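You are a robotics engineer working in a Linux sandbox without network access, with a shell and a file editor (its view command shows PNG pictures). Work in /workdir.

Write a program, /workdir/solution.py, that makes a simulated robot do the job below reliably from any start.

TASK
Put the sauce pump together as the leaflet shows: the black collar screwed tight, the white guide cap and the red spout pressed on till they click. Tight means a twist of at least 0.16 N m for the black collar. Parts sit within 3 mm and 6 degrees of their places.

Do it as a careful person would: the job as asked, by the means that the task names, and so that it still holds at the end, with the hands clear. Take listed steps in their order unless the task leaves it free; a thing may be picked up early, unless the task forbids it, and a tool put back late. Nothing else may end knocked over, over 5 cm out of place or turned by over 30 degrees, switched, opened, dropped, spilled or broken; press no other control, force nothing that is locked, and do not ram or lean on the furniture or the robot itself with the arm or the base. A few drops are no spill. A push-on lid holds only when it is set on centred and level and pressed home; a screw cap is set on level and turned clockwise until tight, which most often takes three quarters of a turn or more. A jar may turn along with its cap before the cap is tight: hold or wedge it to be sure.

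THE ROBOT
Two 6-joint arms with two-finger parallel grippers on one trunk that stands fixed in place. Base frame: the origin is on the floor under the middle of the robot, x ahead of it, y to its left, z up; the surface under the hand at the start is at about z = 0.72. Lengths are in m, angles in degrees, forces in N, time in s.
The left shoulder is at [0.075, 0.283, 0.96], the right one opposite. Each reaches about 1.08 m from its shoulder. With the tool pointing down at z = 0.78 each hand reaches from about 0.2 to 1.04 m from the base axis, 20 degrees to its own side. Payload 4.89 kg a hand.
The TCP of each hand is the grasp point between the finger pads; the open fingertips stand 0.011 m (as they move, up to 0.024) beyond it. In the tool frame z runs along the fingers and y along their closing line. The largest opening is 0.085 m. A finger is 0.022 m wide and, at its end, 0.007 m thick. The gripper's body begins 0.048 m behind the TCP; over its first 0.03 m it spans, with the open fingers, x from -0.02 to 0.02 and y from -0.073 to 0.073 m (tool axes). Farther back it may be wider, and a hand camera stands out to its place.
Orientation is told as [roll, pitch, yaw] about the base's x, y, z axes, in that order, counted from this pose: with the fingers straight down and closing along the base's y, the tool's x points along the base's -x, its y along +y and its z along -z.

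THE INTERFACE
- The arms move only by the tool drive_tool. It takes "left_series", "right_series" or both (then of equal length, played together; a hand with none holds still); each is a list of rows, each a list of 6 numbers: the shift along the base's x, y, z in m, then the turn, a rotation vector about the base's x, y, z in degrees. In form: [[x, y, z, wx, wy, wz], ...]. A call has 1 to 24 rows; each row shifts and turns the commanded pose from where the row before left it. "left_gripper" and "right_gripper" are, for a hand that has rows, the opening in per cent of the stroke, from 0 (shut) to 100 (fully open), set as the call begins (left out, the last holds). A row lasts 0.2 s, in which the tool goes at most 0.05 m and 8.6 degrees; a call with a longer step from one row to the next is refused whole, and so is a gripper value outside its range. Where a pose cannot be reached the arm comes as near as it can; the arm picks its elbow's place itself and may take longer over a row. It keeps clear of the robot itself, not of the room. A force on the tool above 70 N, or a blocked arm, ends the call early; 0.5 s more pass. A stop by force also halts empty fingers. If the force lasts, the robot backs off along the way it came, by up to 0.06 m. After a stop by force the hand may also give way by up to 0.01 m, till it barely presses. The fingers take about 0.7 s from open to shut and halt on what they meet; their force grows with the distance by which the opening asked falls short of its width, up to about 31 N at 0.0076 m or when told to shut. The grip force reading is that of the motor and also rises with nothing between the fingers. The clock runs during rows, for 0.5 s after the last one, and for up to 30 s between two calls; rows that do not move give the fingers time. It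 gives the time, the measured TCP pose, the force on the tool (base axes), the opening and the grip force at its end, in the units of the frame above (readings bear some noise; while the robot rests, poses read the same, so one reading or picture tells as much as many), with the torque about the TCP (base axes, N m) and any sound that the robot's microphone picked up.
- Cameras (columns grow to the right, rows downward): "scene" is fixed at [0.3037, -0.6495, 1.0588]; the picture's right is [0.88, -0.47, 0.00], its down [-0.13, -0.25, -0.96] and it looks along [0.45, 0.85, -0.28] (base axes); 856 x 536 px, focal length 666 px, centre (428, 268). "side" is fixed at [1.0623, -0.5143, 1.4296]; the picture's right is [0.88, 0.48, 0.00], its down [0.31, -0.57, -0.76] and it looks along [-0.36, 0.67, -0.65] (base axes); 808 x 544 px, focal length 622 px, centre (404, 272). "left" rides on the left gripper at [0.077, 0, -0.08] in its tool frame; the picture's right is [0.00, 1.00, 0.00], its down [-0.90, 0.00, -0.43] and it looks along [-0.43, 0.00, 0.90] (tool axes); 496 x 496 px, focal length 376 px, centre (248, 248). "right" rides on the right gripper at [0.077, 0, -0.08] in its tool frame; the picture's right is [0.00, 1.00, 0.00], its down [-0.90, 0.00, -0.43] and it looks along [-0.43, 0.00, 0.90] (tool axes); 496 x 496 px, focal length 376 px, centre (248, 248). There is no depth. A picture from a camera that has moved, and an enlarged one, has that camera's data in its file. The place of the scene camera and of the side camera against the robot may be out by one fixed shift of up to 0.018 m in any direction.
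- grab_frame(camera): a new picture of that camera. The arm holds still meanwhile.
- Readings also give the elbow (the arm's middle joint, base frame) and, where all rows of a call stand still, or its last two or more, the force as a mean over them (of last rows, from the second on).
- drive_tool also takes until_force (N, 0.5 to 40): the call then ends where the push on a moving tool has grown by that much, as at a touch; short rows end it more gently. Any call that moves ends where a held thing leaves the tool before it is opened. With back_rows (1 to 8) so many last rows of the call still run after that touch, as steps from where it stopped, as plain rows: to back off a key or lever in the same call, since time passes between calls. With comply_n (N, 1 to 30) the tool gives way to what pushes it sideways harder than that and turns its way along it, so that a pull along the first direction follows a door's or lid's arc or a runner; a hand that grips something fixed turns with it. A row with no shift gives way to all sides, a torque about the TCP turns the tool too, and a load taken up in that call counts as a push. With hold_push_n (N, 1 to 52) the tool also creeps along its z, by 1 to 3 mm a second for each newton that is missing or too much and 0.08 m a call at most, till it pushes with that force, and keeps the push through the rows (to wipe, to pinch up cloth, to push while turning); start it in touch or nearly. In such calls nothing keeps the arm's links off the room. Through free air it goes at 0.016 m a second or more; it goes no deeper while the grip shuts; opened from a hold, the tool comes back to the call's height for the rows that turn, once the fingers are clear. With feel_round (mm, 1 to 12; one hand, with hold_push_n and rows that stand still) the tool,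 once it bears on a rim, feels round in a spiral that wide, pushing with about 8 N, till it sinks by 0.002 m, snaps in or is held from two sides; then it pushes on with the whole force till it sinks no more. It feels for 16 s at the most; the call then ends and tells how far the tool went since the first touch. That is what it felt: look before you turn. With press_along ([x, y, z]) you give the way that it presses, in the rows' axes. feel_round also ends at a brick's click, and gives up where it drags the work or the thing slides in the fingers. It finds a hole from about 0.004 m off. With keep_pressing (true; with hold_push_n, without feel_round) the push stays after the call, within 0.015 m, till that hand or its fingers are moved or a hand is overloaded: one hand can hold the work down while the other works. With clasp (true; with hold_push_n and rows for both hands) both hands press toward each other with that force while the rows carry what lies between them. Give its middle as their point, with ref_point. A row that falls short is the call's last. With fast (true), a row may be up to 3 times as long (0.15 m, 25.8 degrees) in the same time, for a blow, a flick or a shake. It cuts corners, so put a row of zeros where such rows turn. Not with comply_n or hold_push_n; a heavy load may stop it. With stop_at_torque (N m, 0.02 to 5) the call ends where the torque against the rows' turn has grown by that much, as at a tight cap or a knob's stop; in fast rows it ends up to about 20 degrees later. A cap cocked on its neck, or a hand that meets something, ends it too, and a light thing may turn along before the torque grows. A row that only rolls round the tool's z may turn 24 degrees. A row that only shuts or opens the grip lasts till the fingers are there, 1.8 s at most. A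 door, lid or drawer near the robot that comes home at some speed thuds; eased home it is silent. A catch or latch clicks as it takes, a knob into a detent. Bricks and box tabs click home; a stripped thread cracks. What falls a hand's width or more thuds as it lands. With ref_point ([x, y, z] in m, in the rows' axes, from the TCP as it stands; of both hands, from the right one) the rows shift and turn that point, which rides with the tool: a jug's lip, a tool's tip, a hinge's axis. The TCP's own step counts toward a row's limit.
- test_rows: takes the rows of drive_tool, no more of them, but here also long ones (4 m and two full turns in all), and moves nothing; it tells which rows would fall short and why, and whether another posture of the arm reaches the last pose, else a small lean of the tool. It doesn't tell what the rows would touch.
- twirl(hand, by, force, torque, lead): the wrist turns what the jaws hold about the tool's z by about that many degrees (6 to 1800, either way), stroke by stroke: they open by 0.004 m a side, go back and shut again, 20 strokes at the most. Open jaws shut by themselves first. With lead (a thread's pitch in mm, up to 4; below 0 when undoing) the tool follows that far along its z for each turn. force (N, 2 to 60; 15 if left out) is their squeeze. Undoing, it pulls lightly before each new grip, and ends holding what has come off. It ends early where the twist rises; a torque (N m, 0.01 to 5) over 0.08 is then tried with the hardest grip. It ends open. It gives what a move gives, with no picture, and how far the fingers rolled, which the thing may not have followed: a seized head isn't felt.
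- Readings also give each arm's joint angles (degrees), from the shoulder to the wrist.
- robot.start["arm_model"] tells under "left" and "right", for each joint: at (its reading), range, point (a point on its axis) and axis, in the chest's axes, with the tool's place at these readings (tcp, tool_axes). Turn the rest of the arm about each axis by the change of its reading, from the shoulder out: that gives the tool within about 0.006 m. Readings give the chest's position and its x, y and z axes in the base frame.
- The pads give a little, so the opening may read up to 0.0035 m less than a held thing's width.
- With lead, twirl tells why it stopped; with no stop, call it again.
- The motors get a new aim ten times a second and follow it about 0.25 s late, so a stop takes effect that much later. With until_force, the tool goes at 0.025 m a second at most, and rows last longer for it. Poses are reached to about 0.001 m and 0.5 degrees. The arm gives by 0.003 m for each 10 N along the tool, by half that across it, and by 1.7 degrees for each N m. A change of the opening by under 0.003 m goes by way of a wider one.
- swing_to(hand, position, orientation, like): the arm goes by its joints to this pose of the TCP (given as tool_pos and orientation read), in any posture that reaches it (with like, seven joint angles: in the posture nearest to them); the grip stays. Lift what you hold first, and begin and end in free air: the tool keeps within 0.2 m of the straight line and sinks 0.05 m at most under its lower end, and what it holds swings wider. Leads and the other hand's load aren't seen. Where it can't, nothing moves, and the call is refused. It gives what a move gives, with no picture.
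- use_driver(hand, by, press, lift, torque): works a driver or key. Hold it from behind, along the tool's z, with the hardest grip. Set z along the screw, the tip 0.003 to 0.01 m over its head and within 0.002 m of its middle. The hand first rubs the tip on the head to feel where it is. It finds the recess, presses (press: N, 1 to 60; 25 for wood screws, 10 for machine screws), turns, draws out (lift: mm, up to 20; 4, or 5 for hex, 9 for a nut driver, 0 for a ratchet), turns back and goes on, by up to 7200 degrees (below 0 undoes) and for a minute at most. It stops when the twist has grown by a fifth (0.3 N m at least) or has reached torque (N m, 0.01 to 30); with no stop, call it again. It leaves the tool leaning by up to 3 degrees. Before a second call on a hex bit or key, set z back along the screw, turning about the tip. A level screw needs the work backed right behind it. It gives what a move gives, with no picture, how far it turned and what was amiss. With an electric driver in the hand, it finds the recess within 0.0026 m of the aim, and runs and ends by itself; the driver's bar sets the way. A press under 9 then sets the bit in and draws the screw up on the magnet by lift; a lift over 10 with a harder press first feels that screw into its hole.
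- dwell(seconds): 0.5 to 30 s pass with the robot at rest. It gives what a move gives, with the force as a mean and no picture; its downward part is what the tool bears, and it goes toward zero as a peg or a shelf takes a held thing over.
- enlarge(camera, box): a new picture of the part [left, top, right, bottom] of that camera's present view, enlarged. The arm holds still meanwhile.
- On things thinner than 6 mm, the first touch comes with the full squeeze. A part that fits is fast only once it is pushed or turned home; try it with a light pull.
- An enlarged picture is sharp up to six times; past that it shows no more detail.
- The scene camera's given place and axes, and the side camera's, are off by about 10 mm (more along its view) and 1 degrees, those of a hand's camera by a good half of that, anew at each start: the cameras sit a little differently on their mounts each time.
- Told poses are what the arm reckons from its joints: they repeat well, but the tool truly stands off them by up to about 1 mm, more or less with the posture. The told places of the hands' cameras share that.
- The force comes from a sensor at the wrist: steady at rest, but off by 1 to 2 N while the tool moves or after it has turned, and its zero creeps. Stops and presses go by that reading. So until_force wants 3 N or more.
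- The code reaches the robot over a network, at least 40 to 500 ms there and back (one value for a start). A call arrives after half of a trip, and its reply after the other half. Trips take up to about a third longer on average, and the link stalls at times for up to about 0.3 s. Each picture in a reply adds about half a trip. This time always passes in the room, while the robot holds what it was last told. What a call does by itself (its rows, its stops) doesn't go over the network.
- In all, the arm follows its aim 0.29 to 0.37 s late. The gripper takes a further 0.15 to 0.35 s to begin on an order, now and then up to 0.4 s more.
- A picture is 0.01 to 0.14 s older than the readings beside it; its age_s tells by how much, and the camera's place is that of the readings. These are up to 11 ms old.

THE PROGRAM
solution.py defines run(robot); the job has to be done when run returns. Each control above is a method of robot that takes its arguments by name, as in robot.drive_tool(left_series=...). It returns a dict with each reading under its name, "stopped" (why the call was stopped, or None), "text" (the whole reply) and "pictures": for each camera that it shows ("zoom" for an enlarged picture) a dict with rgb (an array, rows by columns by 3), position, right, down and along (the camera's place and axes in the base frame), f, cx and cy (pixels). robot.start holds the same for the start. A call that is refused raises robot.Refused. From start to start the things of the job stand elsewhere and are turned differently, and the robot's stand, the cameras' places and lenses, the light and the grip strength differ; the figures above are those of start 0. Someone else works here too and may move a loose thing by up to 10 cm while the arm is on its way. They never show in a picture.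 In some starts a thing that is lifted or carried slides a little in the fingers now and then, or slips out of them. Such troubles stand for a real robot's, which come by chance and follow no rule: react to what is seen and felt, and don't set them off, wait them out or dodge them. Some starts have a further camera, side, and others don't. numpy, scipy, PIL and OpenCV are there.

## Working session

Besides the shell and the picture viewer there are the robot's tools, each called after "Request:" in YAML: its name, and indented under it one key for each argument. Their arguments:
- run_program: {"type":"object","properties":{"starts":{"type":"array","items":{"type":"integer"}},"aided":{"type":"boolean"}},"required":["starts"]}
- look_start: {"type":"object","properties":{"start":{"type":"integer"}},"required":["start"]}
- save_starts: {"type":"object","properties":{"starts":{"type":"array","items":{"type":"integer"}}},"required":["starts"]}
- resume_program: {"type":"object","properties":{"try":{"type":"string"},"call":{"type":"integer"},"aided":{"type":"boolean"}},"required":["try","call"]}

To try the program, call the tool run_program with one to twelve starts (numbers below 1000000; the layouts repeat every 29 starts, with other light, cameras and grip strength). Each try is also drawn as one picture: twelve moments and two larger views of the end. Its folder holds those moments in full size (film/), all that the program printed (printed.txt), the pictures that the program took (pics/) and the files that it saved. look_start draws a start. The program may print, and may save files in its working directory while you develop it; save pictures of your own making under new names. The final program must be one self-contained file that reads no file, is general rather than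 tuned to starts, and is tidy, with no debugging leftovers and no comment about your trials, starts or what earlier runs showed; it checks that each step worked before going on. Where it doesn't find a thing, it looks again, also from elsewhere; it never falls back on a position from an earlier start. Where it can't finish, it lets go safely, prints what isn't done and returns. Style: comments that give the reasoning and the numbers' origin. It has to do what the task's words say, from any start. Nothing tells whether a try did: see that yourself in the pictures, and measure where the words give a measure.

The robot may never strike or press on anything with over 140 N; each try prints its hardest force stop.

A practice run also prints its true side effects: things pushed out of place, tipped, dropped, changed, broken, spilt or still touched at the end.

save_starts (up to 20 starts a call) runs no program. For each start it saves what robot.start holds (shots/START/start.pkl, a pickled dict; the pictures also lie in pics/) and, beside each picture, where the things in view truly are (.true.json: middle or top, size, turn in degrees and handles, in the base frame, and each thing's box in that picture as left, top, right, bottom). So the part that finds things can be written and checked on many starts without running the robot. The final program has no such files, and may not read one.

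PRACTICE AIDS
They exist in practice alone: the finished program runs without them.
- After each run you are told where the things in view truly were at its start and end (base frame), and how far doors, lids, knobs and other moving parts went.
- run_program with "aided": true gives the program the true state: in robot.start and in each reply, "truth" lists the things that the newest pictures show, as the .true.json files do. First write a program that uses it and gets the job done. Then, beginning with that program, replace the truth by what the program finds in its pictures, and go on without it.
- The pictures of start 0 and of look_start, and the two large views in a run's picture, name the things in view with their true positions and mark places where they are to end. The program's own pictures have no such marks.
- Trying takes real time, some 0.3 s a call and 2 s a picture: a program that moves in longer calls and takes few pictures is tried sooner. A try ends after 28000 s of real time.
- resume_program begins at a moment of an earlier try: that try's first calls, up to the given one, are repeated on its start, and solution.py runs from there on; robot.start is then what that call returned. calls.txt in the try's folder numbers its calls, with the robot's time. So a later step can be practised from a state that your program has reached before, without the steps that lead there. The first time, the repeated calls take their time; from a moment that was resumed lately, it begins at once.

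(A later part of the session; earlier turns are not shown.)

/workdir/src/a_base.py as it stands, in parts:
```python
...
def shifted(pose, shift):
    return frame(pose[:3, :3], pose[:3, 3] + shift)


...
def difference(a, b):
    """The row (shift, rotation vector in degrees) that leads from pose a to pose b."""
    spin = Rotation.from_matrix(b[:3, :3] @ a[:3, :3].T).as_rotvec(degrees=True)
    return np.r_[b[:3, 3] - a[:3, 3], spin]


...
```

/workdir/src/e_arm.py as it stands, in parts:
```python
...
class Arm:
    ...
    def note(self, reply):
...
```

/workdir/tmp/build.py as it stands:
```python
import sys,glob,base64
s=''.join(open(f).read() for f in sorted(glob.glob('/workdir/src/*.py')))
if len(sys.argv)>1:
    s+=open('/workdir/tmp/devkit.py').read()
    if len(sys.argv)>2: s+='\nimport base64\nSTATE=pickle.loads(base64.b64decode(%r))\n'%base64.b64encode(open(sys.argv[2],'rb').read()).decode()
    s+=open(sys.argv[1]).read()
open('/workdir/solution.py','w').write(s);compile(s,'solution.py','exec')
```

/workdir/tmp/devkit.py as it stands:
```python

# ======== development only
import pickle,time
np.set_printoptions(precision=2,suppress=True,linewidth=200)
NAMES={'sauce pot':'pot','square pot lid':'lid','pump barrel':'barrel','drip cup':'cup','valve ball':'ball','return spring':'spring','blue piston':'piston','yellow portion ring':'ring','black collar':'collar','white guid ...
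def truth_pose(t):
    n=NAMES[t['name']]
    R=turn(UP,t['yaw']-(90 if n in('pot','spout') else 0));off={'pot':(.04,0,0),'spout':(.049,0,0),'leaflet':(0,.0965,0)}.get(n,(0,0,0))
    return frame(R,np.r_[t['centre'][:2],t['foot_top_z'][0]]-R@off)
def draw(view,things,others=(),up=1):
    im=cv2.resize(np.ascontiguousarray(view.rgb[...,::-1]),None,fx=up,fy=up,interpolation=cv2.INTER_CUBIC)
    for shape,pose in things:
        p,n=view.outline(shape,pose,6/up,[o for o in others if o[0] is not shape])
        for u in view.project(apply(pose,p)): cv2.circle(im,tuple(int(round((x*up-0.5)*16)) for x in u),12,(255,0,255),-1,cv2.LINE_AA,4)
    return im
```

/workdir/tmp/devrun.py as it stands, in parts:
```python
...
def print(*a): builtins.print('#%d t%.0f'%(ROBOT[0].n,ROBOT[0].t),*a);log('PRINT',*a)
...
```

```bash
cd /workdir; grep -v '    drive' runs/015_start1/log.txt | sed -n '/^#6[0-9] /,/^#640 /p' | grep -v SURVEY | cut -c1-170 | sed 's/at \[[^]]*\]//' | head -120
```

```text
#63 t142 FIT f008 fetch barrel share 0.50 moved [ 0.4 -0.1 -3.5 -0.1 -0.1 -0. ]  ERR [ 0.5 -0.5 -3. ] tilt 0 true 0 1.0s
#63 t142 PLAN barrel ('left', 'cost 5.3 lean 30', 0.048, False) 0.5s
#65 t145 FIT f009 pick barrel share 0.79 moved [-0.8  0.   1.1 -0.2 -0.2 -0. ]  ERR [-0.5 -0.3 -1.9] tilt 0 true 0 0.5s
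#73 t156 PRINT barrel: the fingers missed the barrel
#107 t256 FIT f010 fetch barrel share 0.44 moved [ 0.8 -0.4 -1.8 -0.2  0.2  0. ]  ERR [ 1.2 -0.8 -2. ] tilt 0 true 0 0.9s
#107 t256 PLAN barrel ('left', 'cost 5.4 lean 30', 0.048, False) 0.5s
#109 t259 FIT f011 pick barrel share 0.80 moved [-1.4  0.4  0.3  0.1 -0.5  0. ]  ERR [-0.7 -0.5 -1.8] tilt 0 true 0 0.4s
#118 t273 FIT f012 measure_load barrel share 0.71 moved [-0.2  0.1 -0.3 -1.2  1.3 -0. ]  ERR [-0.3 -0.4 -1.5] tilt 2 true 1 0.3s
#122 t279 SET_DOWN
#126 t285 FIT f013 fetch barrel share 0.74 moved [0.4 0.2 0.3 0.1 0.  0. ]  ERR [-0.2 -0.8 -1.8] tilt 0 true 0 1.3s
#126 t285 PLAN barrel ('left', 'cost 2.2 lean 15', 0.048, True) 0.6s
#128 t288 FIT f014 pick barrel share 0.72 moved [ 0.2 -0.2  0.9  0.1 -0.  -0. ]  ERR [ 0.1 -1.  -0.9] tilt 0 true 0 0.7s
#137 t302 FIT f015 measure_mate lid share 0.86 moved [-1.2  1.1  0.2 -0.   0.  -0.4]  ERR [-0.7 -0.7 -0.3] tilt 0 true 0 yaw -0.1 0.5s
#138 t302 FIT f016 measure_load barrel share 0.61 moved [-0.1 -0.4 -0.2  0.  -0.2  0. ]  ERR [-0.3 -1.7 -1.3] tilt 0 true 1 0.7s
#146 t316 FIT f017 check barrel share 0.58 moved [ 0.   0.5 -0.3  0.3 -0.1  0. ]  ERR [-0.6 -1.2 -1. ] tilt 0 true 0 1.1s
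#146 t316 DONE barrel [ 0.   0.5 -0.3  0.3 -0.1  0. ]
#150 t324 FIT f018 fetch collar share 0.64 moved [-2.  -0.7  1.4 -2.2 -1.2 -0.2]  ERR [-1.2 -0.5 -1.2] tilt 11 true 11 1.1s
#150 t324 PLAN collar ('left', 'cost 5.6 lean 15', 0.069, False) 1.8s
#152 t328 FIT f019 pick collar share 0.65 moved [-0.3  1.  -1.1  0.  -0.   0. ]  ERR [-1.5  0.4 -2.3] tilt 11 true 11 0.3s
#161 t343 FIT f020 measure_load collar share 0.62 moved [-0.1  0.2  1.6 -0.7 -0.   0. ]  ERR [-0.8 -1.8 -0.3] tilt 1 true 0 0.7s
#165 t350 SET_DOWN
#169 t356 FIT f021 fetch collar share 0.79 moved [ 0.9  1.1 -1.9 -0.2 -0.1 -0. ]  ERR [-0.2 -0.7 -2.1] tilt 0 true 0 1.2s
#169 t356 PLAN collar ('left', 'cost 1.6 lean 0', 0.069, True) 0.3s
#171 t359 FIT f022 pick collar share 0.76 moved [-0.1  0.2 -0.2  0.1  0.   0. ]  ERR [-0.3 -0.6 -2.3] tilt 0 true 0 0.5s
#180 t373 FIT f023 measure_mate barrel share 0.60 moved [-0.6  0.9 -0.1 -0.  -0.  -0. ]  ERR [-1.3 -0.3 -1.1] tilt 0 true 0 0.7s
#181 t373 FIT f024 measure_load collar share 0.61 moved [-0.7  0.4  1.   0.4  0.4 -0. ]  ERR [-1.2 -0.5 -1.8] tilt 0 true 0 0.8s
#187 t458     twirl l 0 {'hand': 'left', 'by': 1230, 'force': 25, 'torque': 0.2, 'lead': 3} [0.8251, 0.0261, 0.8617] F [-2.3, -1.1, -4.1] T [0.22, -0.49, -0.36] o 0.0655 
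#189 t459 FIT f025 check collar share 0.63 moved [ 0.6 -0.5 -2.4 -0.9 -0.3 -0. ]  ERR [ 0.2  0.2 -2.5] tilt 1 true 0 0.5s
#189 t459 DONE collar [ 0.6 -0.5 -2.4 -0.9 -0.3  0. ]
#193 t467 FIT f026 fetch ball share 0.55 moved [-2.2  3.2  0.  -0.  -0.  -0. ]  ERR [ 0.7  1.1 -1.2] tilt 0 true 1 0.3s
#193 t467 PLAN ball ('left', 'cost 1.6 lean 0', 0.032, True) 0.3s
#195 t470 FIT f027 pick ball share 0.53 moved [-0.1  0.1 -0.2 -0.  -0.  -0. ]  ERR [ 0.7  1.2 -1.4] tilt 0 true 1 0.2s
#204 t484 FIT f028 measure_mate barrel share 0.68 moved [-0.5  0.2  0.2 -0.   0.  -0. ]  ERR [-0.8  1.  -0.9] tilt 0 true 0 0.5s
#205 t484 FIT f029 measure_load ball share 0.56 moved [-0.1 -0.4 -0.4  0.  -0.  -0. ]  ERR [-1.5  0.1 -1.6] tilt 0 true 1 0.2s
#212 t493 DONE ball [ 0.  0.  0. -0.  0.  0.]
#216 t499 FIT f030 fetch spring share 0.48 moved [-1.2  0.1 -1.8  0.1 -0.8 -0. ]  ERR [-0.9 -0.8 -1.4] tilt 1 true 0 0.5s
#216 t499 PLAN spring ('left', 'cost 1.3 lean 0', 0.0395, True) 0.3s
#218 t502 FIT f031 pick spring share 0.51 moved [ 0.3 -0.2 -0.5 -0.1 -0.1 -0. ]  ERR [-0.7 -0.9 -1.8] tilt 1 true 0 0.3s
#227 t515 FIT f032 measure_mate barrel share 0.66 moved [ 0.3 -0.8  0.   0.   0.   0. ]  ERR [-0.5  0.1 -0.9] tilt 0 true 0 0.8s
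#228 t515 FIT f033 measure_load spring share 0.57 moved [ 1.   1.  -1.1  0.1 -0.  -0. ]  ERR [ 0.6  0.6 -3.5] tilt 0 true 1 0.5s
#233 t522 PRINT the spring caught at 0.1476
#235 t524 FIT f034 measure_mate barrel share 0.64 moved [ 0.  -0.1  0.2 -0.   0.   0. ]  ERR [-0.4 -0.  -0.8] tilt 0 true 0 0.6s
#236 t524 FIT f035 measure_load spring share 0.61 moved [ 0.3 -0.2 -0.   0.1 -0.5  0. ]  ERR [ 0.6  0.2 -3.4] tilt 1 true 1 0.4s
#242 t544 PRINT spring: the left hand stopped: stopped in row 2 (left hand): it sank and bears again, or is held from two sides; the commanded pose is now the measured on
#272 t619 FIT f036 measure_load spring share 0.58 moved [-0.9 -1.1  0.2 -0.9  0.5 -0. ]  ERR [ 0.8  0.2 -1.8] tilt 1 true 3 0.3s
#276 t625 SET_DOWN
#280 t631 FIT f037 fetch spring share 0.46 moved [-1.3 -1.4 -1.8  0.3 -0.8  0. ]  ERR [ 0.4 -0.4 -3. ] tilt 1 true 0 0.5s
#280 t631 PLAN spring ('left', 'cost 1.3 lean 0', 0.0395, True) 0.2s
#282 t634 FIT f038 pick spring share 0.67 moved [ 0.3 -0.2  1.1 -0.4  0.8 -0. ]  ERR [ 1.3 -0.3 -1.9] tilt 0 true 0 0.3s
#291 t648 FIT f039 measure_mate barrel share 0.70 moved [ 0.8  0.2  0.  -0.   0.   0. ]  ERR [-0.8 -0.2 -0.9] tilt 0 true 0 0.5s
#292 t648 FIT f040 measure_load spring share 0.63 moved [-0.2  0.3  1.1  1.   0.  -0. ]  ERR [-0.8 -2.3 -1.7] tilt 1 true 1 0.6s
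#299 t660 DONE spring [0. 0. 0. 0. 0. 0.]
#303 t668 FIT f041 fetch piston share 0.65 moved [-0.3  0.2 -4.4 -0.1  0.   0. ]  ERR [ 1.1 -0.9 -4. ] tilt 0 true 0 0.9s
#303 t668 PLAN piston ('left', 'cost 0.7 lean 0', 0.026000000000000002, True) 0.2s
#305 t671 FIT f042 pick piston share 0.68 moved [-0.8  1.1  1.5 -0.2 -0.1 -0. ]  ERR [ 0.3  0.3 -2.5] tilt 0 true 0 0.5s
#314 t683 FIT f043 measure_mate barrel share 0.69 moved [-0.1  1.7  0.  -0.   0.   0. ]  ERR [ 0.1  1.4 -0.8] tilt 0 true 0 0.8s
#315 t683 FIT f044 measure_load piston share 0.68 moved [ 0.3 -0.3  0.4 -0.1 -0.2 -0. ]  ERR [ 0.1  1.  -2.5] tilt 0 true 0 0.6s
#323 t694 FIT f045 check piston share 0.75 moved [ 0.3  0.9  0.7 -0.4 -0.1 -0. ]  ERR [-0.7  1.5  0.1] tilt 0 true 0 0.6s
#323 t694 DONE piston [ 0.3  0.9  0.7 -0.4 -0.1 -0. ]
#327 t701 FIT f046 fetch cap share 0.63 moved [-0.7  1.9 -0.6  2.1 -0.3  0. ]  ERR [ 1.1  0.9 -1.1] tilt 1 true 0 0.7s
#327 t701 PLAN cap ('left', 'cost 2.9 lean 0', 0.055, True) 0.6s
#329 t704 FIT f047 pick cap share 0.88 moved [ 0.1  0.1  0.7 -0.5  0.4 -0. ]  ERR [ 1.2  1.1 -0.4] tilt 1 true 0 0.3s
#337 t714 PRINT cap: the fingers missed the cap
#372 t803 FIT f048 fetch cap share 0.84 moved [-1.4  1.3 -1.1 -0.9  0.8 -0. ]  ERR [ 0.6  0.2 -1.4] tilt 1 true 0 0.8s
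#372 t803 PLAN cap ('left', 'cost 3.2 lean 0', 0.055, True) 1.1s
#374 t807 FIT f049 pick cap share 0.91 moved [ 0.2  0.2  0.3  0.2 -0.2  0. ]  ERR [ 0.8  0.4 -1.1] tilt 1 true 0 0.3s
#383 t820 FIT f050 measure_mate piston share 0.74 moved [-0.7 -0.3  0.1  0.  -0.1  0. ]  ERR [-1.   1.5  0.1] tilt 0 true 0 0.7s
#384 t820 FIT f051 measure_load cap share 0.61 moved [-0.   0.3  0.7  0.5  0.1  0. ]  ERR [-0.9  1.7 -1.3] tilt 0 true 1 0.5s
#394 t834 FIT f052 check cap share 0.87 moved [ 0.2  0.  -0.2  0.1 -0.   0. ]  ERR [-0.4  1.6 -1.1] tilt 0 true 0 0.5s
#394 t834 DONE cap [ 0.2  0.  -0.2  0.1 -0.   0. ]
#398 t842 FIT f053 fetch ring share 0.86 moved [-1.   2.  -1.4  1.1 -1.1  0. ]  ERR [ 0.3  0.6 -1.8] tilt 1 true 0 0.7s
#398 t842 PLAN ring ('left', 'cost 2.7 lean 0', 0.04, True) 0.9s
#400 t846 FIT f054 pick ring share 0.88 moved [ 0.4  0.1  0.5  0.1 -0.1  0. ]  ERR [ 0.6  0.8 -1.3] tilt 1 true 0 0.5s
#409 t858 FIT f055 measure_mate piston share 0.74 moved [ 0.3  0.1 -0.1  0.7  0.3  0. ]  ERR [-0.5  1.2  0. ] tilt 0 true 0 0.5s
#410 t858 FIT f056 measure_load ring share 0.68 moved [-0.1 -0.1 -0.1  0.  -0.2 -0. ]  ERR [-1.1  0.8 -2.3] tilt 1 true 1 0.4s
#418 t869 FIT f057 check ring share 0.83 moved [ 0.2 -0.3 -1.2  0.  -0.  -0. ]  ERR [-0.3  1.2 -1.6] tilt 0 true 0 0.5s
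#418 t869 DONE ring [ 0.2 -0.3 -1.2  0.  -0.  -0. ]
#422 t878 FIT f058 fetch cup share 0.57 moved [-0.1  0.  -3.4 -0.6 -0.3 -0. ]  ERR [ 1.2 -0.2 -3.4] tilt 1 true 0 0.7s
#422 t878 PLAN cup ('left', 'cost 2.0 lean 15', 0.067, True) 0.2s
#424 t881 FIT f059 pick cup share 0.80 moved [-1.7  0.5  1.3  0.3  0.9  0. ]  ERR [-0.3  0.3 -2.2] tilt 1 true 0 0.3s
#433 t895 FIT f060 measure_mate pot share 0.56 moved [-2.6  2.6 -0.1 -0.   0.  -0.4]  ERR [-1.5  0.9 -0. ] tilt 0 true 0 yaw -0.2 0.4s
#434 t895 FIT f061 measure_load cup share 0.78 moved [0.2 0.  0.6 1.  0.4 0. ]  ERR [-0.8  0.8 -2.1] tilt 1 true 2 0.5s
#439 t902 PRINT the cup caught at 0.0141
#441 t903 FIT f062 measure_mate pot share 0.55 moved [-0.2 -0.2 -0.3 -0.  -0.  -0.1]  ERR [-1.6  0.9 -0.4] tilt 0 true 0 yaw -0.3 0.4s
#442 t903 FIT f063 measure_load cup share 0.79 moved [ 0.  -0.5  0.   0.  -0.   0. ]  ERR [-0.3  0.7 -1.6] tilt 0 true 0 0.7s
#447 t910 PRINT the cup caught at 0.0145
#449 t912 FIT f064 measure_mate pot share 0.58 moved [ 0.1 -0.  -0.5 -0.  -0.  -0. ]  ERR [-1.5  0.9 -0.9] tilt 0 true 0 yaw -0.4 0.4s
#450 t912 FIT f065 measure_load cup share 0.79 moved [ 0.2  0.3 -0.   0.  -0.1  0. ]  ERR [-0.1  1.1 -1.8] tilt 0 true 0 0.5s
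#457 t937 PRINT the cup caught at 0.0172
#458 t939 PRINT cup: the cup does not go on
#490 t1012 FIT f066 measure_load cup share 0.16 moved [-1.9  0.8  0.9 -0.4  1.3 -0. ]  ERR [-1.2  1.4  9.9] tilt 2 true 4 0.4s
#494 t1018 SET_DOWN
#498 t1023 FIT f067 fetch cup share 0.28 moved [-1.3  1.3 -6.4 -0.4  5.1  0. ]  ERR [0.6 1.1 3.5] tilt 5 true 0 0.7s
#498 t1023 PRINT cup: the cup is not where it was expected
#532 t1104 FIT f068 fetch cup share 0.75 moved [-0.5 -0.1 -1.9 -1.3  0.3 -0. ]  ERR [ 0.5  0.1 -2.1] tilt 1 true 0 0.6s
#532 t1104 PLAN cup ('left', 'cost 0.4 lean 0', 0.067, True) 0.1s
#534 t1106 FIT f069 pick cup share 0.76 moved [-0.3  0.5  0.4  0.3 -0.2  0. ]  ERR [ 0.2  0.5 -1.7] tilt 0 true 0 0.3s
#543 t1119 FIT f070 measure_mate pot share 0.71 moved [-2.2  2.2 -0.1 -0.  -0.  -0.3]  ERR [-1.1  1.  -1. ] tilt 0 true 0 yaw 0.1 0.3s
#544 t1119 FIT f071 measure_load cup share 0.73 moved [-0.2  0.7  0.2  0.5  0.2  0. ]  ERR [-0.8  1.6 -2. ] tilt 0 true 1 0.6s
#552 t1129 FIT f072 check cup share 0.79 moved [-0.6 -0.4  0.2 -0.1 -0.2 -0. ]  ERR [-0.6  0.9 -1.4] tilt 0 true 0 0.4s
#552 t1129 DONE cup [-0.6 -0.4  0.2 -0.1 -0.2 -0. ]
#556 t1136 FIT f073 fetch spout share 0.85 moved [ 0.2  0.3 -0.6  0.4 -0.5  0. ]  ERR [ 0.3  0.9 -1. ] tilt 0 true 0 yaw 0.3 0.5s
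#556 t1136 PLAN spout ('left', 'cost 1.9 lean 0', 0.054, True) 0.4s
#558 t1139 FIT f074 pick spout share 0.81 moved [-0.8  0.5 -0.2 -0.1 -0.  -0. ]  ERR [-0.4  1.4 -1.2] tilt 0 true 0 yaw 0.2 0.2s
#567 t1152 FIT f075 measure_mate piston share 0.72 moved [-1.4  0.7  0.  -1.4 -0.5  0. ]  ERR [-0.4  1.1 -0. ] tilt 1 true 0 0.4s
#568 t1152 FIT f076 measure_load spout share 0.83 moved [ 0.2 -0.2  0.2 -0.3 -0.3  0.1]  ERR [-0.5  0.7 -2. ] tilt 0 true 0 yaw 0.3 0.4s
#577 t1163 FIT f077 check spout share 0.86 moved [-2.1  2.8 -1.1 -0.3 -0.1 -0.1]  ERR [-0.4  0.9 -2.9] tilt 0 true 0 yaw 0.0 0.6s
#577 t1163 PRINT spout: the spout does not sit right
#604 t1239 FIT f078 fetch spout share 0.81 moved [ 0.9  0.2 -3.  -0.2 -0.8 -0.1]  ERR [ 1.1 -0.3 -3.4] tilt 0 true 0 yaw -0.3 0.7s
#604 t1239 PLAN spout ('left', 'cost 1.1 lean 0', 0.054, True) 0.1s
#606 t1242 FIT f079 pick spout share 0.84 moved [-2.   0.7  0.7 -0.  -0.1 -0.1]  ERR [-0.9  0.4 -2.8] tilt 0 true 0 yaw -0.4 0.4s
#615 t1253 FIT f080 measure_mate piston share 0.16 moved [ 1.9  1.3 -0.1 -4.2  1.6 -0.1]  ERR [  5.   6. -70.] tilt 5 true 1 0.5s
#615 t1253 PRINT spout: the piston is not where it was expected
#636 t1298 PRINT spout: the left hand cannot put the spout down
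#658 t1356 PRINT spout: the left hand cannot put the spout down
#678 t1411 PRINT spout: the left hand cannot put the spout down
#700 t1470 PRINT spout: the left hand cannot put the spout down
#700 t1470 PRINT leaving: the left hand cannot put the spout down
#720 t1528 PRINT leaving: the left hand cannot put the spout down
#742 t1596 PRINT leaving: the left hand cannot put the spout down
```

```bash
cd /workdir; sed -n '/^#434 /,/^#459 /p' runs/015_start1/log.txt | grep -v FIT | cut -c1-330; echo; sed -n '/^#229 /,/^#243 /p' runs/015_start1/log.txt | grep -v FIT| cut -c1-330; grep twirl runs/015_start[13]/log.txt; sed -n '110,114p;123p' runs/015_start0/calls.txt | cut -c1-400
```

```text
#435 t898     drive l 3  [0.7401, 0.1013, 0.7664] F [-1.1, -0.4, -1.8] T [0.02, -0.23, -0.1] o 0.0503 
#436 t898     drive l 1  [0.74, 0.1013, 0.7664] F [-1.2, -0.7, -2.1] T [0.03, -0.24, -0.07] o 0.0503 
#437 t899     drive l 1  [0.7397, 0.1001, 0.7665] F [-1.5, -0.8, -2.2] T [0.05, -0.29, -0.07] o 0.0503 
#438 t900     drive l 1  [0.7398, 0.101, 0.7653] F [-0.9, -0.8, -1.6] T [0.07, -0.21, -0.08] o 0.0503 
#439 t902     drive l 3 {'until_force': 4} [0.7398, 0.1005, 0.7613] F [0.1, -0.1, 0.2] T [0.0, -0.04, 0.01] o 0.0503 {'stopped': 'the tool changed by as much as was asked'}
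#439 t902 PRINT the cup caught at 0.0141
#440 t903     drive l 6  [0.7397, 0.1004, 0.8151] F [0.0, 0.2, -0.7] T [-0.04, 0.0, -0.02] o 0.0503 
#443 t906     drive l 3  [0.7401, 0.1014, 0.7661] F [0.2, 0.1, -0.7] T [-0.04, 0.03, 0.0] o 0.0503 
#444 t907     drive l 1  [0.7402, 0.1015, 0.7659] F [-0.1, -0.2, -0.8] T [0.01, -0.01, -0.01] o 0.0503 
#445 t908     drive l 1  [0.7393, 0.1005, 0.766] F [-0.5, -0.3, -1.2] T [0.0, -0.06, 0.01] o 0.0503 
#446 t909     drive l 1  [0.7395, 0.1018, 0.7658] F [-0.2, -0.3, -0.8] T [0.03, -0.02, 0.0] o 0.0503 
#447 t910     drive l 3 {'until_force': 4} [0.7404, 0.1005, 0.7613] F [0.5, 0.1, 0.0] T [-0.04, 0.0, -0.02] o 0.0503 {'stopped': 'the tool changed by as much as was asked'}
#447 t910 PRINT the cup caught at 0.0145
#448 t912     drive l 6  [0.7398, 0.1005, 0.8149] F [-0.1, 0.3, 0.1] T [-0.04, -0.02, 0.01] o 0.0503 
#451 t914     drive l 3  [0.7405, 0.1018, 0.7677] F [-0.5, 0.0, 4.8] T [-0.01, 0.08, -0.03] o 0.05 
#452 t915     drive l 1  [0.7405, 0.1017, 0.7676] F [0.0, 2.9, 10.7] T [0.0, 0.19, -0.03] o 0.05 
#453 t916     drive l 1  [0.7405, 0.1017, 0.7676] F [-0.9, 3.2, 14.9] T [0.01, 0.26, -0.05] o 0.05 
#454 t917     drive l 1  [0.7402, 0.1013, 0.7673] F [0.1, 4.7, 17.3] T [-0.05, -0.02, 0.05] o 0.05 
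#455 t918     drive l 3 {'until_force': 4} [0.7403, 0.1013, 0.7664] F [0.3, 0.3, -0.3] T [-0.03, 0.04, -0.04] o 0.05 {'stopped': 'the tool changed by as much as was asked'}
#456 t936     drive l 2 {'hold_push_n': 8, 'feel_round': 3, 'press_along': [0, 0, -1]} [0.738, 0.1003, 0.7635] F [-0.6, 2.3, 8.3] T [-0.02, 0.18, -0.07] o 0.05 {'the left tool went since the first touch': [-0.0025, -0.001, -0.0002]}
#457 t937     drive l 3 {'until_force': 4} [0.7379, 0.1, 0.7635] F [-0.2, 0.6, 1.3] T [-0.03, -0.05, 0.01] o 0.05 {'stopped': 'the tool changed by as much as was asked'}
#457 t937 PRINT the cup caught at 0.0172
#458 t939     drive l 6  [0.7375, 0.099, 0.8143] F [0.1, 0.3, 0.2] T [-0.02, 0.01, -0.02] o 0.05 
#458 t939 PRINT cup: the cup does not go on
#459 t940     drive l 1  [0.7376, 0.0991, 0.8341] F [0.2, 0.4, 0.1] T [-0.04, 0.02, -0.02] o 0.05 

#229 t518     drive l 3  [0.8222, 0.0255, 0.9623] F [0.0, 0.6, -0.2] T [-0.07, -0.01, -0.04] o 0.0229 
#230 t519     drive l 1  [0.8225, 0.0256, 0.9609] F [-0.3, 0.1, -1.0] T [0.01, -0.07, -0.03] o 0.0229 
#231 t520     drive l 1  [0.8226, 0.0254, 0.9612] F [-0.1, -0.1, -0.4] T [0.05, -0.04, -0.03] o 0.0229 
#232 t521     drive l 1  [0.8225, 0.0263, 0.9621] F [-0.4, -0.1, -0.4] T [0.05, -0.07, -0.04] o 0.0229 
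#233 t522     drive l 13 {'until_force': 4} [0.8227, 0.0256, 0.9536] F [-0.2, 0.2, 0.4] T [-0.05, -0.06, 0.01] o 0.0229 {'stopped': 'the tool changed by as much as was asked'}
#233 t522 PRINT the spring caught at 0.1476
#234 t524     drive l 6  [0.8225, 0.0254, 1.0102] F [0.1, -0.1, -0.8] T [0.01, 0.02, 0.01] o 0.0229 
#237 t527     drive l 3  [0.8222, 0.0254, 0.9619] F [-0.2, 0.3, -0.3] T [-0.05, -0.03, 0.01] o 0.0229 
#238 t528     drive l 1  [0.8239, 0.0255, 0.9617] F [-0.1, -0.1, -0.7] T [0.01, -0.01, 0.02] o 0.0229 
#239 t528     drive l 1  [0.8228, 0.0264, 0.9613] F [0.1, 0.0, -0.5] T [0.0, 0.03, 0.02] o 0.0229 
#240 t530     drive l 1  [0.8227, 0.0255, 0.9612] F [-0.1, 0.9, -0.8] T [-0.13, -0.01, 0.01] o 0.0229 
#241 t531     drive l 13 {'until_force': 4} [0.8227, 0.0256, 0.9535] F [-0.3, -0.7, 0.2] T [0.09, -0.09, 0.02] o 0.0229 {'stopped': 'the tool changed by as much as was asked'}
#242 t544     drive l 2 {'hold_push_n': 8, 'feel_round': 3, 'press_along': [0, 0, -1]} [0.8244, 0.0273, 0.8939] F [-0.4, -1.1, 1.5] T [0.13, 0.01, -0.01] o 0.0229 {'stopped': 'stopped in row 2 (left hand): it sank and bears again, or is held from two sides; the commanded pose is now the measured one', 'the left tool went since t
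#242 t544 PRINT spring: the left hand stopped: stopped in row 2 (left hand): it sank and bears again, or is held from two sides; the commanded pose is now the measured one
#243 t545     drive l 1  [0.8244, 0.0272, 0.9135] F [-0.1, -0.1, -0.5] T [0.01, -0.01, -0.01] o 0.0229 
runs/015_start1/log.txt:#187 t458     twirl l 0 {'hand': 'left', 'by': 1230, 'force': 25, 'torque': 0.2, 'lead': 3} [0.8251, 0.0261, 0.8617] F [-2.3, -1.1, -4.1] T [0.22, -0.49, -0.36] o 0.0655 {'stopped': 'the twist at the wrist rose to the torque asked for', 'fingers rolled': 1056.0, 'strokes': 8}
runs/015_start3/log.txt:#213 t563     twirl l 0 {'hand': 'left', 'by': 1230, 'force': 25, 'torque': 0.2, 'lead': 3} [0.8722, 0.2341, 0.8651] F [0.7, 1.1, 0.1] T [-0.14, 0.1, 0.02] o 0.0666 {'fingers rolled': 950.0, 'strokes': 6}
runs/015_start3/log.txt:#214 t590     twirl l 0 {'hand': 'left', 'by': 1230, 'force': 25, 'torque': 0.2, 'lead': 3} [0.8726, 0.2342, 0.8651] F [-1.7, -2.3, -0.6] T [0.28, -0.24, -0.03] o 0.0677 {'stopped': 'the twist at the wrist rose to the torque asked for', 'fingers rolled': 129.0, 'strokes': 3}
110 235.3 s drive_tool
111 236.2 s drive_tool
112 237.0 s drive_tool
113 237.9 s drive_tool
114 239.8 s drive_tool
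123 315.1 s twirl
```

```bash
cd /workdir; sed -n '/^#6[6-9] /p;/^#7[0-3] /p;/^#33[0-7] /p' runs/015_start1/log.txt | grep -v FIT | cut -c1-250; echo; grep -v '    drive' runs/015_start3/log.txt | grep -v SURVEY | cut -c1-170 | sed 's/at \[[^]]*\]//; s/moved \[[^]]*\]//' | grep 'measure_\|PRINT\|check\|barrel'
```

```text
#66 t147     drive l 1  [0.9803, 0.1372, 0.8257] F [-2.4, -1.2, -3.4] T [0.0, -0.53, -0.13] o 0.0485 
#67 t149     drive l 9 {'until_force': 5} [0.9924, 0.1189, 0.7871] F [0.4, 0.0, 0.0] T [-0.01, 0.05, -0.02] o 0.0485 
#68 t150     drive l 1  [0.9924, 0.1191, 0.787] F [0.4, -0.5, 0.2] T [0.07, 0.05, 0.0] o 0.0485 
#69 t151     drive l 1  [0.9937, 0.1191, 0.7859] F [-0.2, -0.2, 0.0] T [0.02, -0.04, 0.01] o 0.0485 
#70 t152     drive l 1  [0.9924, 0.1182, 0.787] F [0.1, 0.0, 0.1] T [0.01, 0.02, -0.02] o 0.0485 
#71 t153     drive l 1 {'left_gripper': 28.2} [0.9924, 0.1181, 0.7869] F [-0.1, -0.5, 0.2] T [0.03, -0.01, 0.01] o 0.0389 
#72 t155     drive l 1 {'left_gripper': 56.5} [0.9924, 0.1181, 0.7869] F [0.2, -0.2, -0.2] T [0.0, 0.01, -0.01] o 0.0481 
#73 t156     drive l 2  [0.9745, 0.143, 0.8383] F [0.2, 0.0, -0.2] T [-0.02, -0.01, -0.02] o 0.0481 
#73 t156 PRINT barrel: the fingers missed the barrel
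#330 t705     drive l 1  [0.5593, -0.074, 0.7987] F [-0.7, -0.2, -0.6] T [0.04, -0.14, -0.05] o 0.0551 
#331 t708     drive l 9 {'until_force': 5} [0.5604, -0.0734, 0.7537] F [-0.3, -0.2, -0.2] T [0.04, -0.04, -0.03] o 0.0551 
#332 t709     drive l 1  [0.5602, -0.0737, 0.7539] F [0.0, -0.9, -0.3] T [0.14, 0.01, -0.01] o 0.0551 
#333 t710     drive l 1  [0.5598, -0.0727, 0.7537] F [-0.2, -0.2, -0.7] T [0.04, -0.02, -0.02] o 0.0551 
#334 t710     drive l 1  [0.5597, -0.0728, 0.7538] F [0.2, -0.4, -0.5] T [0.07, 0.04, -0.03] o 0.0551 
#335 t712     drive l 1 {'left_gripper': 36.5} [0.5597, -0.0737, 0.7538] F [-0.1, 0.1, -0.4] T [0.0, 0.0, -0.02] o 0.0311 
#336 t713     drive l 1 {'left_gripper': 64.7} [0.5597, -0.0737, 0.7539] F [-0.2, -0.2, -0.5] T [0.04, -0.03, 0.0] o 0.0551 
#337 t714     drive l 2  [0.5589, -0.074, 0.8139] F [-0.2, -0.7, -1.1] T [0.11, -0.04, -0.02] o 0.0551 
#337 t714 PRINT cap: the fingers missed the cap

#42 t115 FIT f003 measure_mate pot share 0.99   ERR [0.3 1.9 0.6] tilt 0 true 0 yaw 0.4 0.4s
#43 t115 FIT f004 measure_load lid share 0.80   ERR [ 0.2 -0.2 -0.1] tilt 0 true 0 yaw 0.3 0.7s
#48 t122 PRINT the lid caught at 0.0998
#50 t124 FIT f005 measure_mate pot share 0.00   ERR [0.3 1.9 0.6] tilt 0 true 0 yaw 0.4 0.1s
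#50 t124 PRINT lid: the pot is not where it was expected
#80 t218 FIT f006 measure_load lid share 0.78   ERR [ 0.9 -0.3 -0.4] tilt 0 true 0 yaw 0.5 0.6s
#99 t248 FIT f009 measure_mate pot share 0.86   ERR [0.2 0.2 0.2] tilt 0 true 0 yaw 0.5 0.5s
#100 t248 FIT f010 measure_load lid share 0.77   ERR [ 0.   0.2 -0.5] tilt 0 true 0 yaw 0.2 0.7s
#108 t258 FIT f011 check lid share 0.90   ERR [-0.1  0.3  0. ] tilt 0 true 0 yaw 0.2 0.8s
#112 t265 FIT f012 fetch barrel share 0.04   ERR [19.7 12.5 -0.5] tilt 1 true 0 1.4s
#112 t265 PRINT barrel: the barrel is not where it was expected
#142 t362 FIT f013 fetch barrel share 0.71   ERR [ 0.1 -0.3  0.2] tilt 0 true 0 1.3s
#142 t362 PLAN barrel ('left', 'cost 0.8 lean 0', 0.048, True) 0.2s
#144 t366 FIT f014 pick barrel share 0.75   ERR [ 0.5  0.1 -0.5] tilt 0 true 0 0.6s
#153 t380 FIT f015 measure_mate lid share 0.88   ERR [ 0.4 -0.2 -0.1] tilt 0 true 0 yaw 0.3 0.8s
#154 t380 FIT f016 measure_load barrel share 0.69   ERR [-0.2 -0.3 -0.1] tilt 0 true 0 0.9s
#159 t392 FIT f017 check barrel share 0.66   ERR [ 0.6  0.2 -0.4] tilt 0 true 0 0.6s
#159 t392 DONE barrel [ 0.  -0.7  0.2 -0.1 -0.1  0. ]
#177 t437 FIT f020 measure_load collar share 0.78   ERR [-0.   0.6 -0.6] tilt 1 true 1 0.4s
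#198 t475 FIT f023 measure_mate barrel share 0.67   ERR [ 0.4 -0.3 -0.5] tilt 0 true 0 0.4s
#199 t475 FIT f024 measure_load collar share 0.68   ERR [ 0.5 -0.7 -0.4] tilt 1 true 1 0.5s
#204 t482 PRINT the collar caught at 0.1339
#206 t485 FIT f025 measure_mate barrel share 0.64   ERR [ 0.2 -0.9 -0.6] tilt 0 true 0 0.5s
#207 t485 FIT f026 measure_load collar share 0.66   ERR [-0.1 -0.7 -0.4] tilt 1 true 1 0.7s
#216 t592 FIT f027 check collar share 0.61   ERR [ 1.3 -0.9 -1.7] tilt 0 true 0 0.7s
#231 t614 FIT f030 measure_mate barrel share 0.67   ERR [-0.2 -0.6 -0.6] tilt 0 true 0 0.8s
#232 t614 FIT f031 measure_load ball share 0.73   ERR [ 0.6 -0.9 -0.5] tilt 0 true 1 0.2s
#254 t651 FIT f034 measure_mate barrel share 0.67   ERR [ 0.1  0.1 -0.4] tilt 0 true 0 0.5s
#255 t651 FIT f035 measure_load spring share 0.61   ERR [ 2.4  1.1 -0.4] tilt 1 true 2 0.4s
#260 t657 PRINT the spring caught at 0.1498
#262 t659 FIT f036 measure_mate barrel share 0.65   ERR [ 0.1 -0.  -0.4] tilt 0 true 0 0.5s
#263 t659 FIT f037 measure_load spring share 0.60   ERR [ 1.4  1.4 -0.8] tilt 0 true 3 0.3s
#268 t682 PRINT the spring caught at 0.1484
#270 t684 FIT f038 measure_mate barrel share 0.66   ERR [ 0.4  0.2 -0.2] tilt 0 true 0 0.7s
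#271 t684 FIT f039 measure_load spring share 0.57   ERR [ 2.1  0.9 -1.4] tilt 1 true 4 0.5s
#278 t710 PRINT the spring caught at 0.1476
#279 t712 PRINT spring: the spring does not go on
#303 t790 FIT f040 measure_load spring share 0.68   ERR [ 3.7 -2.5 -2.7] tilt 1 true 4 0.5s
#322 t819 FIT f043 measure_mate barrel share 0.70   ERR [ 0.  -0.7 -0.4] tilt 0 true 0 0.8s
#323 t819 FIT f044 measure_load spring share 0.67   ERR [-0.1 -0.7 -2.4] tilt 1 true 1 0.6s
#342 t852 FIT f047 measure_mate barrel share 0.65   ERR [ 0.5 -0.6 -0.3] tilt 0 true 0 0.5s
#343 t852 FIT f048 measure_load piston share 0.73   ERR [ 0.7 -0.6 -1.5] tilt 0 true 1 0.4s
#351 t863 FIT f049 check piston share 0.80   ERR [ 0.  -0.4  0.4] tilt 0 true 0 0.5s
#369 t906 FIT f052 measure_load cap share 0.72   ERR [-0.2  0.1 -0.6] tilt 1 true 1 0.5s
#389 t942 FIT f055 measure_mate piston share 0.79   ERR [-0.  -0.5  0.5] tilt 0 true 0 0.4s
#390 t942 FIT f056 measure_load cap share 0.69   ERR [ 0.  -0.9 -0.4] tilt 1 true 1 0.5s
#399 t956 FIT f057 check cap share 0.88   ERR [ 0.5 -0.2 -0.7] tilt 0 true 0 0.5s
#411 t976 FIT f060 measure_mate piston share 0.82   ERR [ 0.4 -0.5  0.5] tilt 0 true 0 0.5s
#412 t976 FIT f061 measure_load ring share 0.84   ERR [-0.1 -0.7  0.2] tilt 0 true 0 0.4s
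#420 t987 FIT f062 check ring share 0.87   ERR [ 0.8 -0.3 -0.6] tilt 0 true 0 0.4s
#435 t1012 FIT f065 measure_mate pot share 0.79   ERR [0.6 0.1 0.2] tilt 0 true 0 yaw 0.1 0.3s
#436 t1012 FIT f066 measure_load cup share 0.76   ERR [ 0.7 -0.1 -0.9] tilt 1 true 0 0.5s
#444 t1022 FIT f067 check cup share 0.80   ERR [ 0.4  0.5 -0.5] tilt 0 true 0 0.4s
#460 t1053 FIT f070 measure_mate piston share 0.73   ERR [ 0.1 -0.6  0.5] tilt 0 true 0 0.5s
#461 t1053 FIT f071 measure_load spout share 0.84   ERR [0.5 0.2 0.1] tilt 1 true 1 yaw -0.1 0.4s
#470 t1065 FIT f072 check spout share 0.73   ERR [ 0.4  0.9 -0.9] tilt 0 true 0 yaw -0.6 0.4s
#471 t1069 PRINT The pump is put together.
```

```bash
cd /workdir; cat > tmp/exp4.py <<'E'
def run(robot):
    arm=Arm(robot,'left');cmd=[arm.pose.copy()]
    def step(d,n=1,tail=0,**o):
        rows=[np.r_[np.array(d)/n/1000,0,0,0]]*n+[np.zeros(6)]*tail;cmd[0]=shifted(cmd[0],np.array(d)/1000)
        r=robot.drive_tool(left_series=np.array(rows).tolist(),**o);arm.note(r)
        print(d,n,tail,o or '',(difference(cmd[0],arm.pose)*[1e3,1e3,1e3,1,1,1]).round(1),'t',r['t'])
    step([200,-200,-50],8)
    for k in range(3): step([0,0,0])
    for k in range(6): step([0,.3,0])
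    for k in range(6): step([0,-.3,0])
    for k in range(5): step([.3,0,0])
    for k in range(5): step([-.3,0,0])
    for k in range(6): step([0,0,-3],3)
    for k in range(3): step([0,0,-6],5,until_force=5)
    for d in ([0,20,0],[0,-20,0],[20,0,0],[-20,0,0],[0,0,20],[0,0,-20]): step(d,2);step([0,0,0],3)
    for d in ([0,20,0],[0,-20,0],[20,0,0],[-20,0,0],[0,0,20],[0,0,-20]): step(d,2,3)
E
python3 tmp/build.py tmp/exp4.py; grep 'f04[68] \|f061 ' runs/015_start1/log.txt; grep '^#43[12] ' runs/015_start1/log.txt; sed -n '/^#20[89] /p;/^#21[0-3] /p' runs/015_start3/log.txt | cut -c1-200; grep 'f006\|f012\|f013' runs/015_start3/log.txt;cat tmp/mont.py
```

```text
#327 t701 FIT f046 fetch cap share 0.63 moved [-0.7  1.9 -0.6  2.1 -0.3  0. ] at [560.2 -73.  726.4] ERR [ 1.1  0.9 -1.1] tilt 1 true 0 0.7s
#372 t803 FIT f048 fetch cap share 0.84 moved [-1.4  1.3 -1.1 -0.9  0.8 -0. ] at [548.5 -10.9 726.2] ERR [ 0.6  0.2 -1.4] tilt 1 true 0 0.8s
#434 t895 FIT f061 measure_load cup share 0.78 moved [0.2 0.  0.6 1.  0.4 0. ] at [743.1  95.2 787.9] ERR [-0.8  0.8 -2.1] tilt 1 true 2 0.5s
#431 t891     drive l 3  [0.9886, 0.2528, 0.7742] F [-0.4, 0.0, 0.0] T [-0.03, -0.04, 0.02] o 0.0507 
#432 t895     drive l 13  [0.7423, 0.0967, 0.8157] F [-1.2, -1.0, -1.3] T [0.13, -0.22, -0.08] o 0.0503 
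#208 t487     drive l 3  [0.8721, 0.2338, 0.8992] F [0.0, 0.0, -0.3] T [0.01, 0.0, 0.01] o 0.0541 
#209 t488     drive l 1  [0.872, 0.2334, 0.8999] F [0.3, -0.5, -0.2] T [0.08, 0.03, 0.0] o 0.0541 
#210 t489     drive l 1  [0.8719, 0.2336, 0.8997] F [0.1, -0.1, -0.4] T [0.02, 0.01, 0.01] o 0.0541 
#211 t490     drive l 1  [0.8716, 0.2336, 0.8995] F [-0.1, -0.1, -0.3] T [0.02, -0.02, 0.0] o 0.0541 
#212 t493     drive l 7 {'until_force': 4} [0.8719, 0.2342, 0.8676] F [-1.3, 0.4, 1.2] T [-0.04, -0.09, 0.0] o 0.0541 {'stopped': 'the tool changed by as much as was asked'}
#213 t563     twirl l 0 {'hand': 'left', 'by': 1230, 'force': 25, 'torque': 0.2, 'lead': 3} [0.8722, 0.2341, 0.8651] F [0.7, 1.1, 0.1] T [-0.14, 0.1, 0.02] o 0.0666 {'fingers rolled': 950.0, 'strokes'
#80 t218 FIT f006 measure_load lid share 0.78 moved [-0.1  0.7  0.4  0.  -0.1  0.2] at [731.8 453.6 758.1] ERR [ 0.9 -0.3 -0.4] tilt 0 true 0 yaw 0.5 0.6s
#112 t265 FIT f012 fetch barrel share 0.04 moved [-1.7  0.2 -0.4 -0.   1.  -0. ] at [890.8 592.3 719.5] ERR [19.7 12.5 -0.5] tilt 1 true 0 1.4s
#142 t362 FIT f013 fetch barrel share 0.71 moved [-1.2 -1.1  0.4 -0.6  0.4 -0. ] at [872.1 579.6 720.2] ERR [ 0.1 -0.3  0.2] tilt 0 true 0 1.3s
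import sys,cv2,numpy as np
def mont(files,out,cols,w=None,labels=None):
    ims=[]
    for i,f in enumerate(files):
        im=cv2.imread(f) if isinstance(f,str) else f
        if im is None: continue
        if w: im=cv2.resize(im,(w,int(im.shape[0]*w/im.shape[1])),interpolation=cv2.INTER_AREA if w<im.shape[1] else cv2.INTER_CUBIC)
        im=im.copy()
        lab=labels[i] if labels else (f[-32:] if isinstance(f,str) else str(i))
        cv2.putText(im,lab,(3,14),0,0.45,(0,255,255),1)
        ims.append(im)
    H=max(i.shape[0] for i in ims);W=max(i.shape[1] for i in ims)
    rows=(len(ims)+cols-1)//cols
    o=np.zeros((rows*H,cols*W,3),np.uint8)
    for k,im in enumerate(ims):
        o[(k//cols)*H:(k//cols)*H+im.shape[0],(k%cols)*W:(k%cols)*W+im.shape[1]]=im
    cv2.imwrite(out,o)
if __name__=='__main__':
    mont(sys.argv[4:],sys.argv[1],int(sys.argv[2]),int(sys.argv[3]))
```

Request:
run_program:
  starts: [0]
  aided: true

```text
start 0: the program ran to its end; ended at 61 s after 53 calls; force stops 0; side effects: none; picture: runs/016_start0/film.png
truly, at the start (base frame, m): sauce pot middle [0.823, 0.162, 0.772], turned 72.0 degrees; square pot lid middle [0.715, 0.45, 0.742], turned 178.0 degrees; pump barrel middle [0.666, 0.342, 0.791], turned -65.0 degrees; drip cup middle [0.943, 0.337, 0.735], turned -97.0 degrees; valve ball middle [0.9, -0.055, 0.736], turned 73.0 degrees; return spring middle [0.766, -0.128, 0.77], turned -16.0 degrees; blue piston middle [0.724, -0.146, 0.769], turned -87.0 degrees; yellow portion ring middle [0.962, -0.039, 0.727], turned 85.0 degrees; black collar middle [0.888, -0.157, 0.737], turned 59.0 degrees; white guide cap middle [0.718, -0.063, 0.734], turned 100.0 degrees; red spout middle [0.667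, -0.247, 0.733], turned -50.0 degrees; pump parts board middle [0.75, -0.085, 0.734], turned -90.0 degrees; pot lid board middle [0.75, 0.395, 0.736], turned -90.0 degrees; sauce board middle [0.755, -0.19, 0.614], turned -90.0 degrees
truly, at the end (base frame, m): sauce pot middle [0.823, 0.162, 0.772], turned 72.0 degrees; square pot lid middle [0.715, 0.45, 0.742], turned 178.0 degrees; pump barrel middle [0.666, 0.342, 0.791], turned -65.0 degrees; drip cup middle [0.943, 0.337, 0.735], turned -97.0 degrees; valve ball middle [0.9, -0.055, 0.736], turned 73.0 degrees; return spring middle [0.766, -0.128, 0.77], turned -16.0 degrees; blue piston middle [0.724, -0.146, 0.769], turned -87.0 degrees; yellow portion ring middle [0.962, -0.039, 0.727], turned 85.0 degrees; black collar middle [0.888, -0.157, 0.737], turned 59.0 degrees; white guide cap middle [0.718, -0.063, 0.734], turned 100.0 degrees; red spout middle [0.667, -0.247, 0.733], turned -50.0 degrees; pump parts board middle [0.75, -0.085, 0.734], turned -90.0 degrees; leaflet middle [1.12, 0.223, 0.853], turned -94.0 degrees; pot lid board middle [0.75, 0.395, 0.736], turned -90.0 degrees; sauce board middle [0.755, -0.19, 0.614], turned -90.0 degrees
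. ] t 9.3
[0, 0.3, 0] 1 0  [ 0.1 -0.1 -0.2  0.   0.   0. ] t 10.2
[0, -0.3, 0] 1 0  [ 0.1  0.2 -0.3  0.   0.   0. ] t 11.0
[0, -0.3, 0] 1 0  [-0.4 -0.3  0.1  0.   0.   0. ] t 11.9
[0, -0.3, 0] 1 0  [-0.4  0.   0.   0.   0.   0. ] t 12.8
[0, -0.3, 0] 1 0  [-0.4  0.3  0.   0.   0.   0. ] t 13.7
[0, -0.3, 0] 1 0  [-0.4  0.6  0.1  0.   0.   0. ] t 14.5
[0, -0.3, 0] 1 0  [-0.  -0.6 -0.3  0.   0.   0. ] t 15.4
[0.3, 0, 0] 1 0  [-0.3 -0.6 -0.3  0.   0.   0. ] t 16.3
[0.3, 0, 0] 1 0  [-0.6 -0.6 -0.3  0.   0.   0. ] t 17.1
[0.3, 0, 0] 1 0  [-0.9 -0.6 -0.3  0.   0.   0. ] t 18.0
[0.3, 0, 0] 1 0  [ 0.3 -0.3  0.   0.   0.   0. ] t 18.9
[0.3, 0, 0] 1 0  [ 0.  -0.4  0.   0.   0.   0. ] t 19.8
[-0.3, 0, 0] 1 0  [ 0.3 -0.4  0.   0.   0.   0. ] t 20.6
[-0.3, 0, 0] 1 0  [ 0.6 -0.4  0.   0.   0.   0. ] t 21.5
[-0.3, 0, 0] 1 0  [0.  0.2 0.1 0.  0.  0. ] t 22.4
[-0.3, 0, 0] 1 0  [0.3 0.2 0.2 0.  0.  0. ] t 23.2
[-0.3, 0, 0] 1 0  [-0.2 -0.6  0.   0.   0.   0. ] t 24.1
[0, 0, -3] 3 0  [-0.1 -0.8  0.1  0.   0.   0. ] t 25.4
[0, 0, -3] 3 0  [-0.  -0.6  0.8  0.   0.   0. ] t 26.7
[0, 0, -3] 3 0  [-0.  -0.5  0.7  0.   0.   0. ] t 27.9
[0, 0, -3] 3 0  [ 0.1 -0.7  0.1  0.   0.   0. ] t 29.2
[0, 0, -3] 3 0  [-0.2 -0.6  0.1  0.   0.   0. ] t 30.5
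[0, 0, -3] 3 0  [-0.  -0.6  0.1  0.   0.   0. ] t 31.8
[0, 0, -6] 5 0 {'until_force': 5} [-0.1 -0.7  0.6  0.   0.   0. ] t 33.4
[0, 0, -6] 5 0 {'until_force': 5} [-0.1 -0.5  0.7  0.   0.   0. ] t 35.1
[0, 0, -6] 5 0 {'until_force': 5} [ 0.3 -0.5  0.9  0.   0.   0. ] t 36.8
[0, 20, 0] 2 0  [-0.1  0.1  0.4 -0.1  0.   0. ] t 37.9
[0, 0, 0] 3 0  [-0.2  0.   0.4  0.   0.   0. ] t 39.1
[0, -20, 0] 2 0  [-0.7 -0.1 -0.2  0.   0.   0. ] t 40.2
[0, 0, 0] 3 0  [-0.8 -0.2 -0.1  0.   0.   0. ] t 41.5
[20, 0, 0] 2 0  [-0.4 -0.2  0.2  0.   0.   0. ] t 42.5
[0, 0, 0] 3 0  [-0.4 -0.2  0.   0.   0.   0. ] t 43.8
[-20, 0, 0] 2 0  [-0.7 -0.3 -0.2  0.   0.   0. ] t 44.9
[0, 0, 0] 3 0  [-0.7 -0.3  0.   0.   0.   0. ] t 46.2
[0, 0, 20] 2 0  [-0.6 -0.2  0.4  0.   0.   0. ] t 47.2
[0, 0, 0] 3 0  [-0.6 -0.3  0.4  0.   0.   0. ] t 48.5
[0, 0, -20] 2 0  [-0.4 -0.2  0.4  0.   0.   0. ] t 49.6
[0, 0, 0] 3 0  [-0.4 -0.2  0.4  0.   0.   0. ] t 50.9
[0, 20, 0] 2 3  [-0.4 -0.5  0.   0.   0.   0. ] t 52.5
[0, -20, 0] 2 3  [-0.8 -0.3  0.4  0.   0.   0. ] t 54.2
[20, 0, 0] 2 3  [-0.4 -0.2  0.2  0.   0.   0. ] t 55.9
[-20, 0, 0] 2 3  [-0.7  0.   0.5  0.   0.   0. ] t 57.6
[0, 0, 20] 2 3  [-0.4 -0.1  0.   0.   0.   0. ] t 59.2
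[0, 0, -20] 2 3  [-0.3 -0.2  0.3  0.   0.   0. ] t 60.9
```

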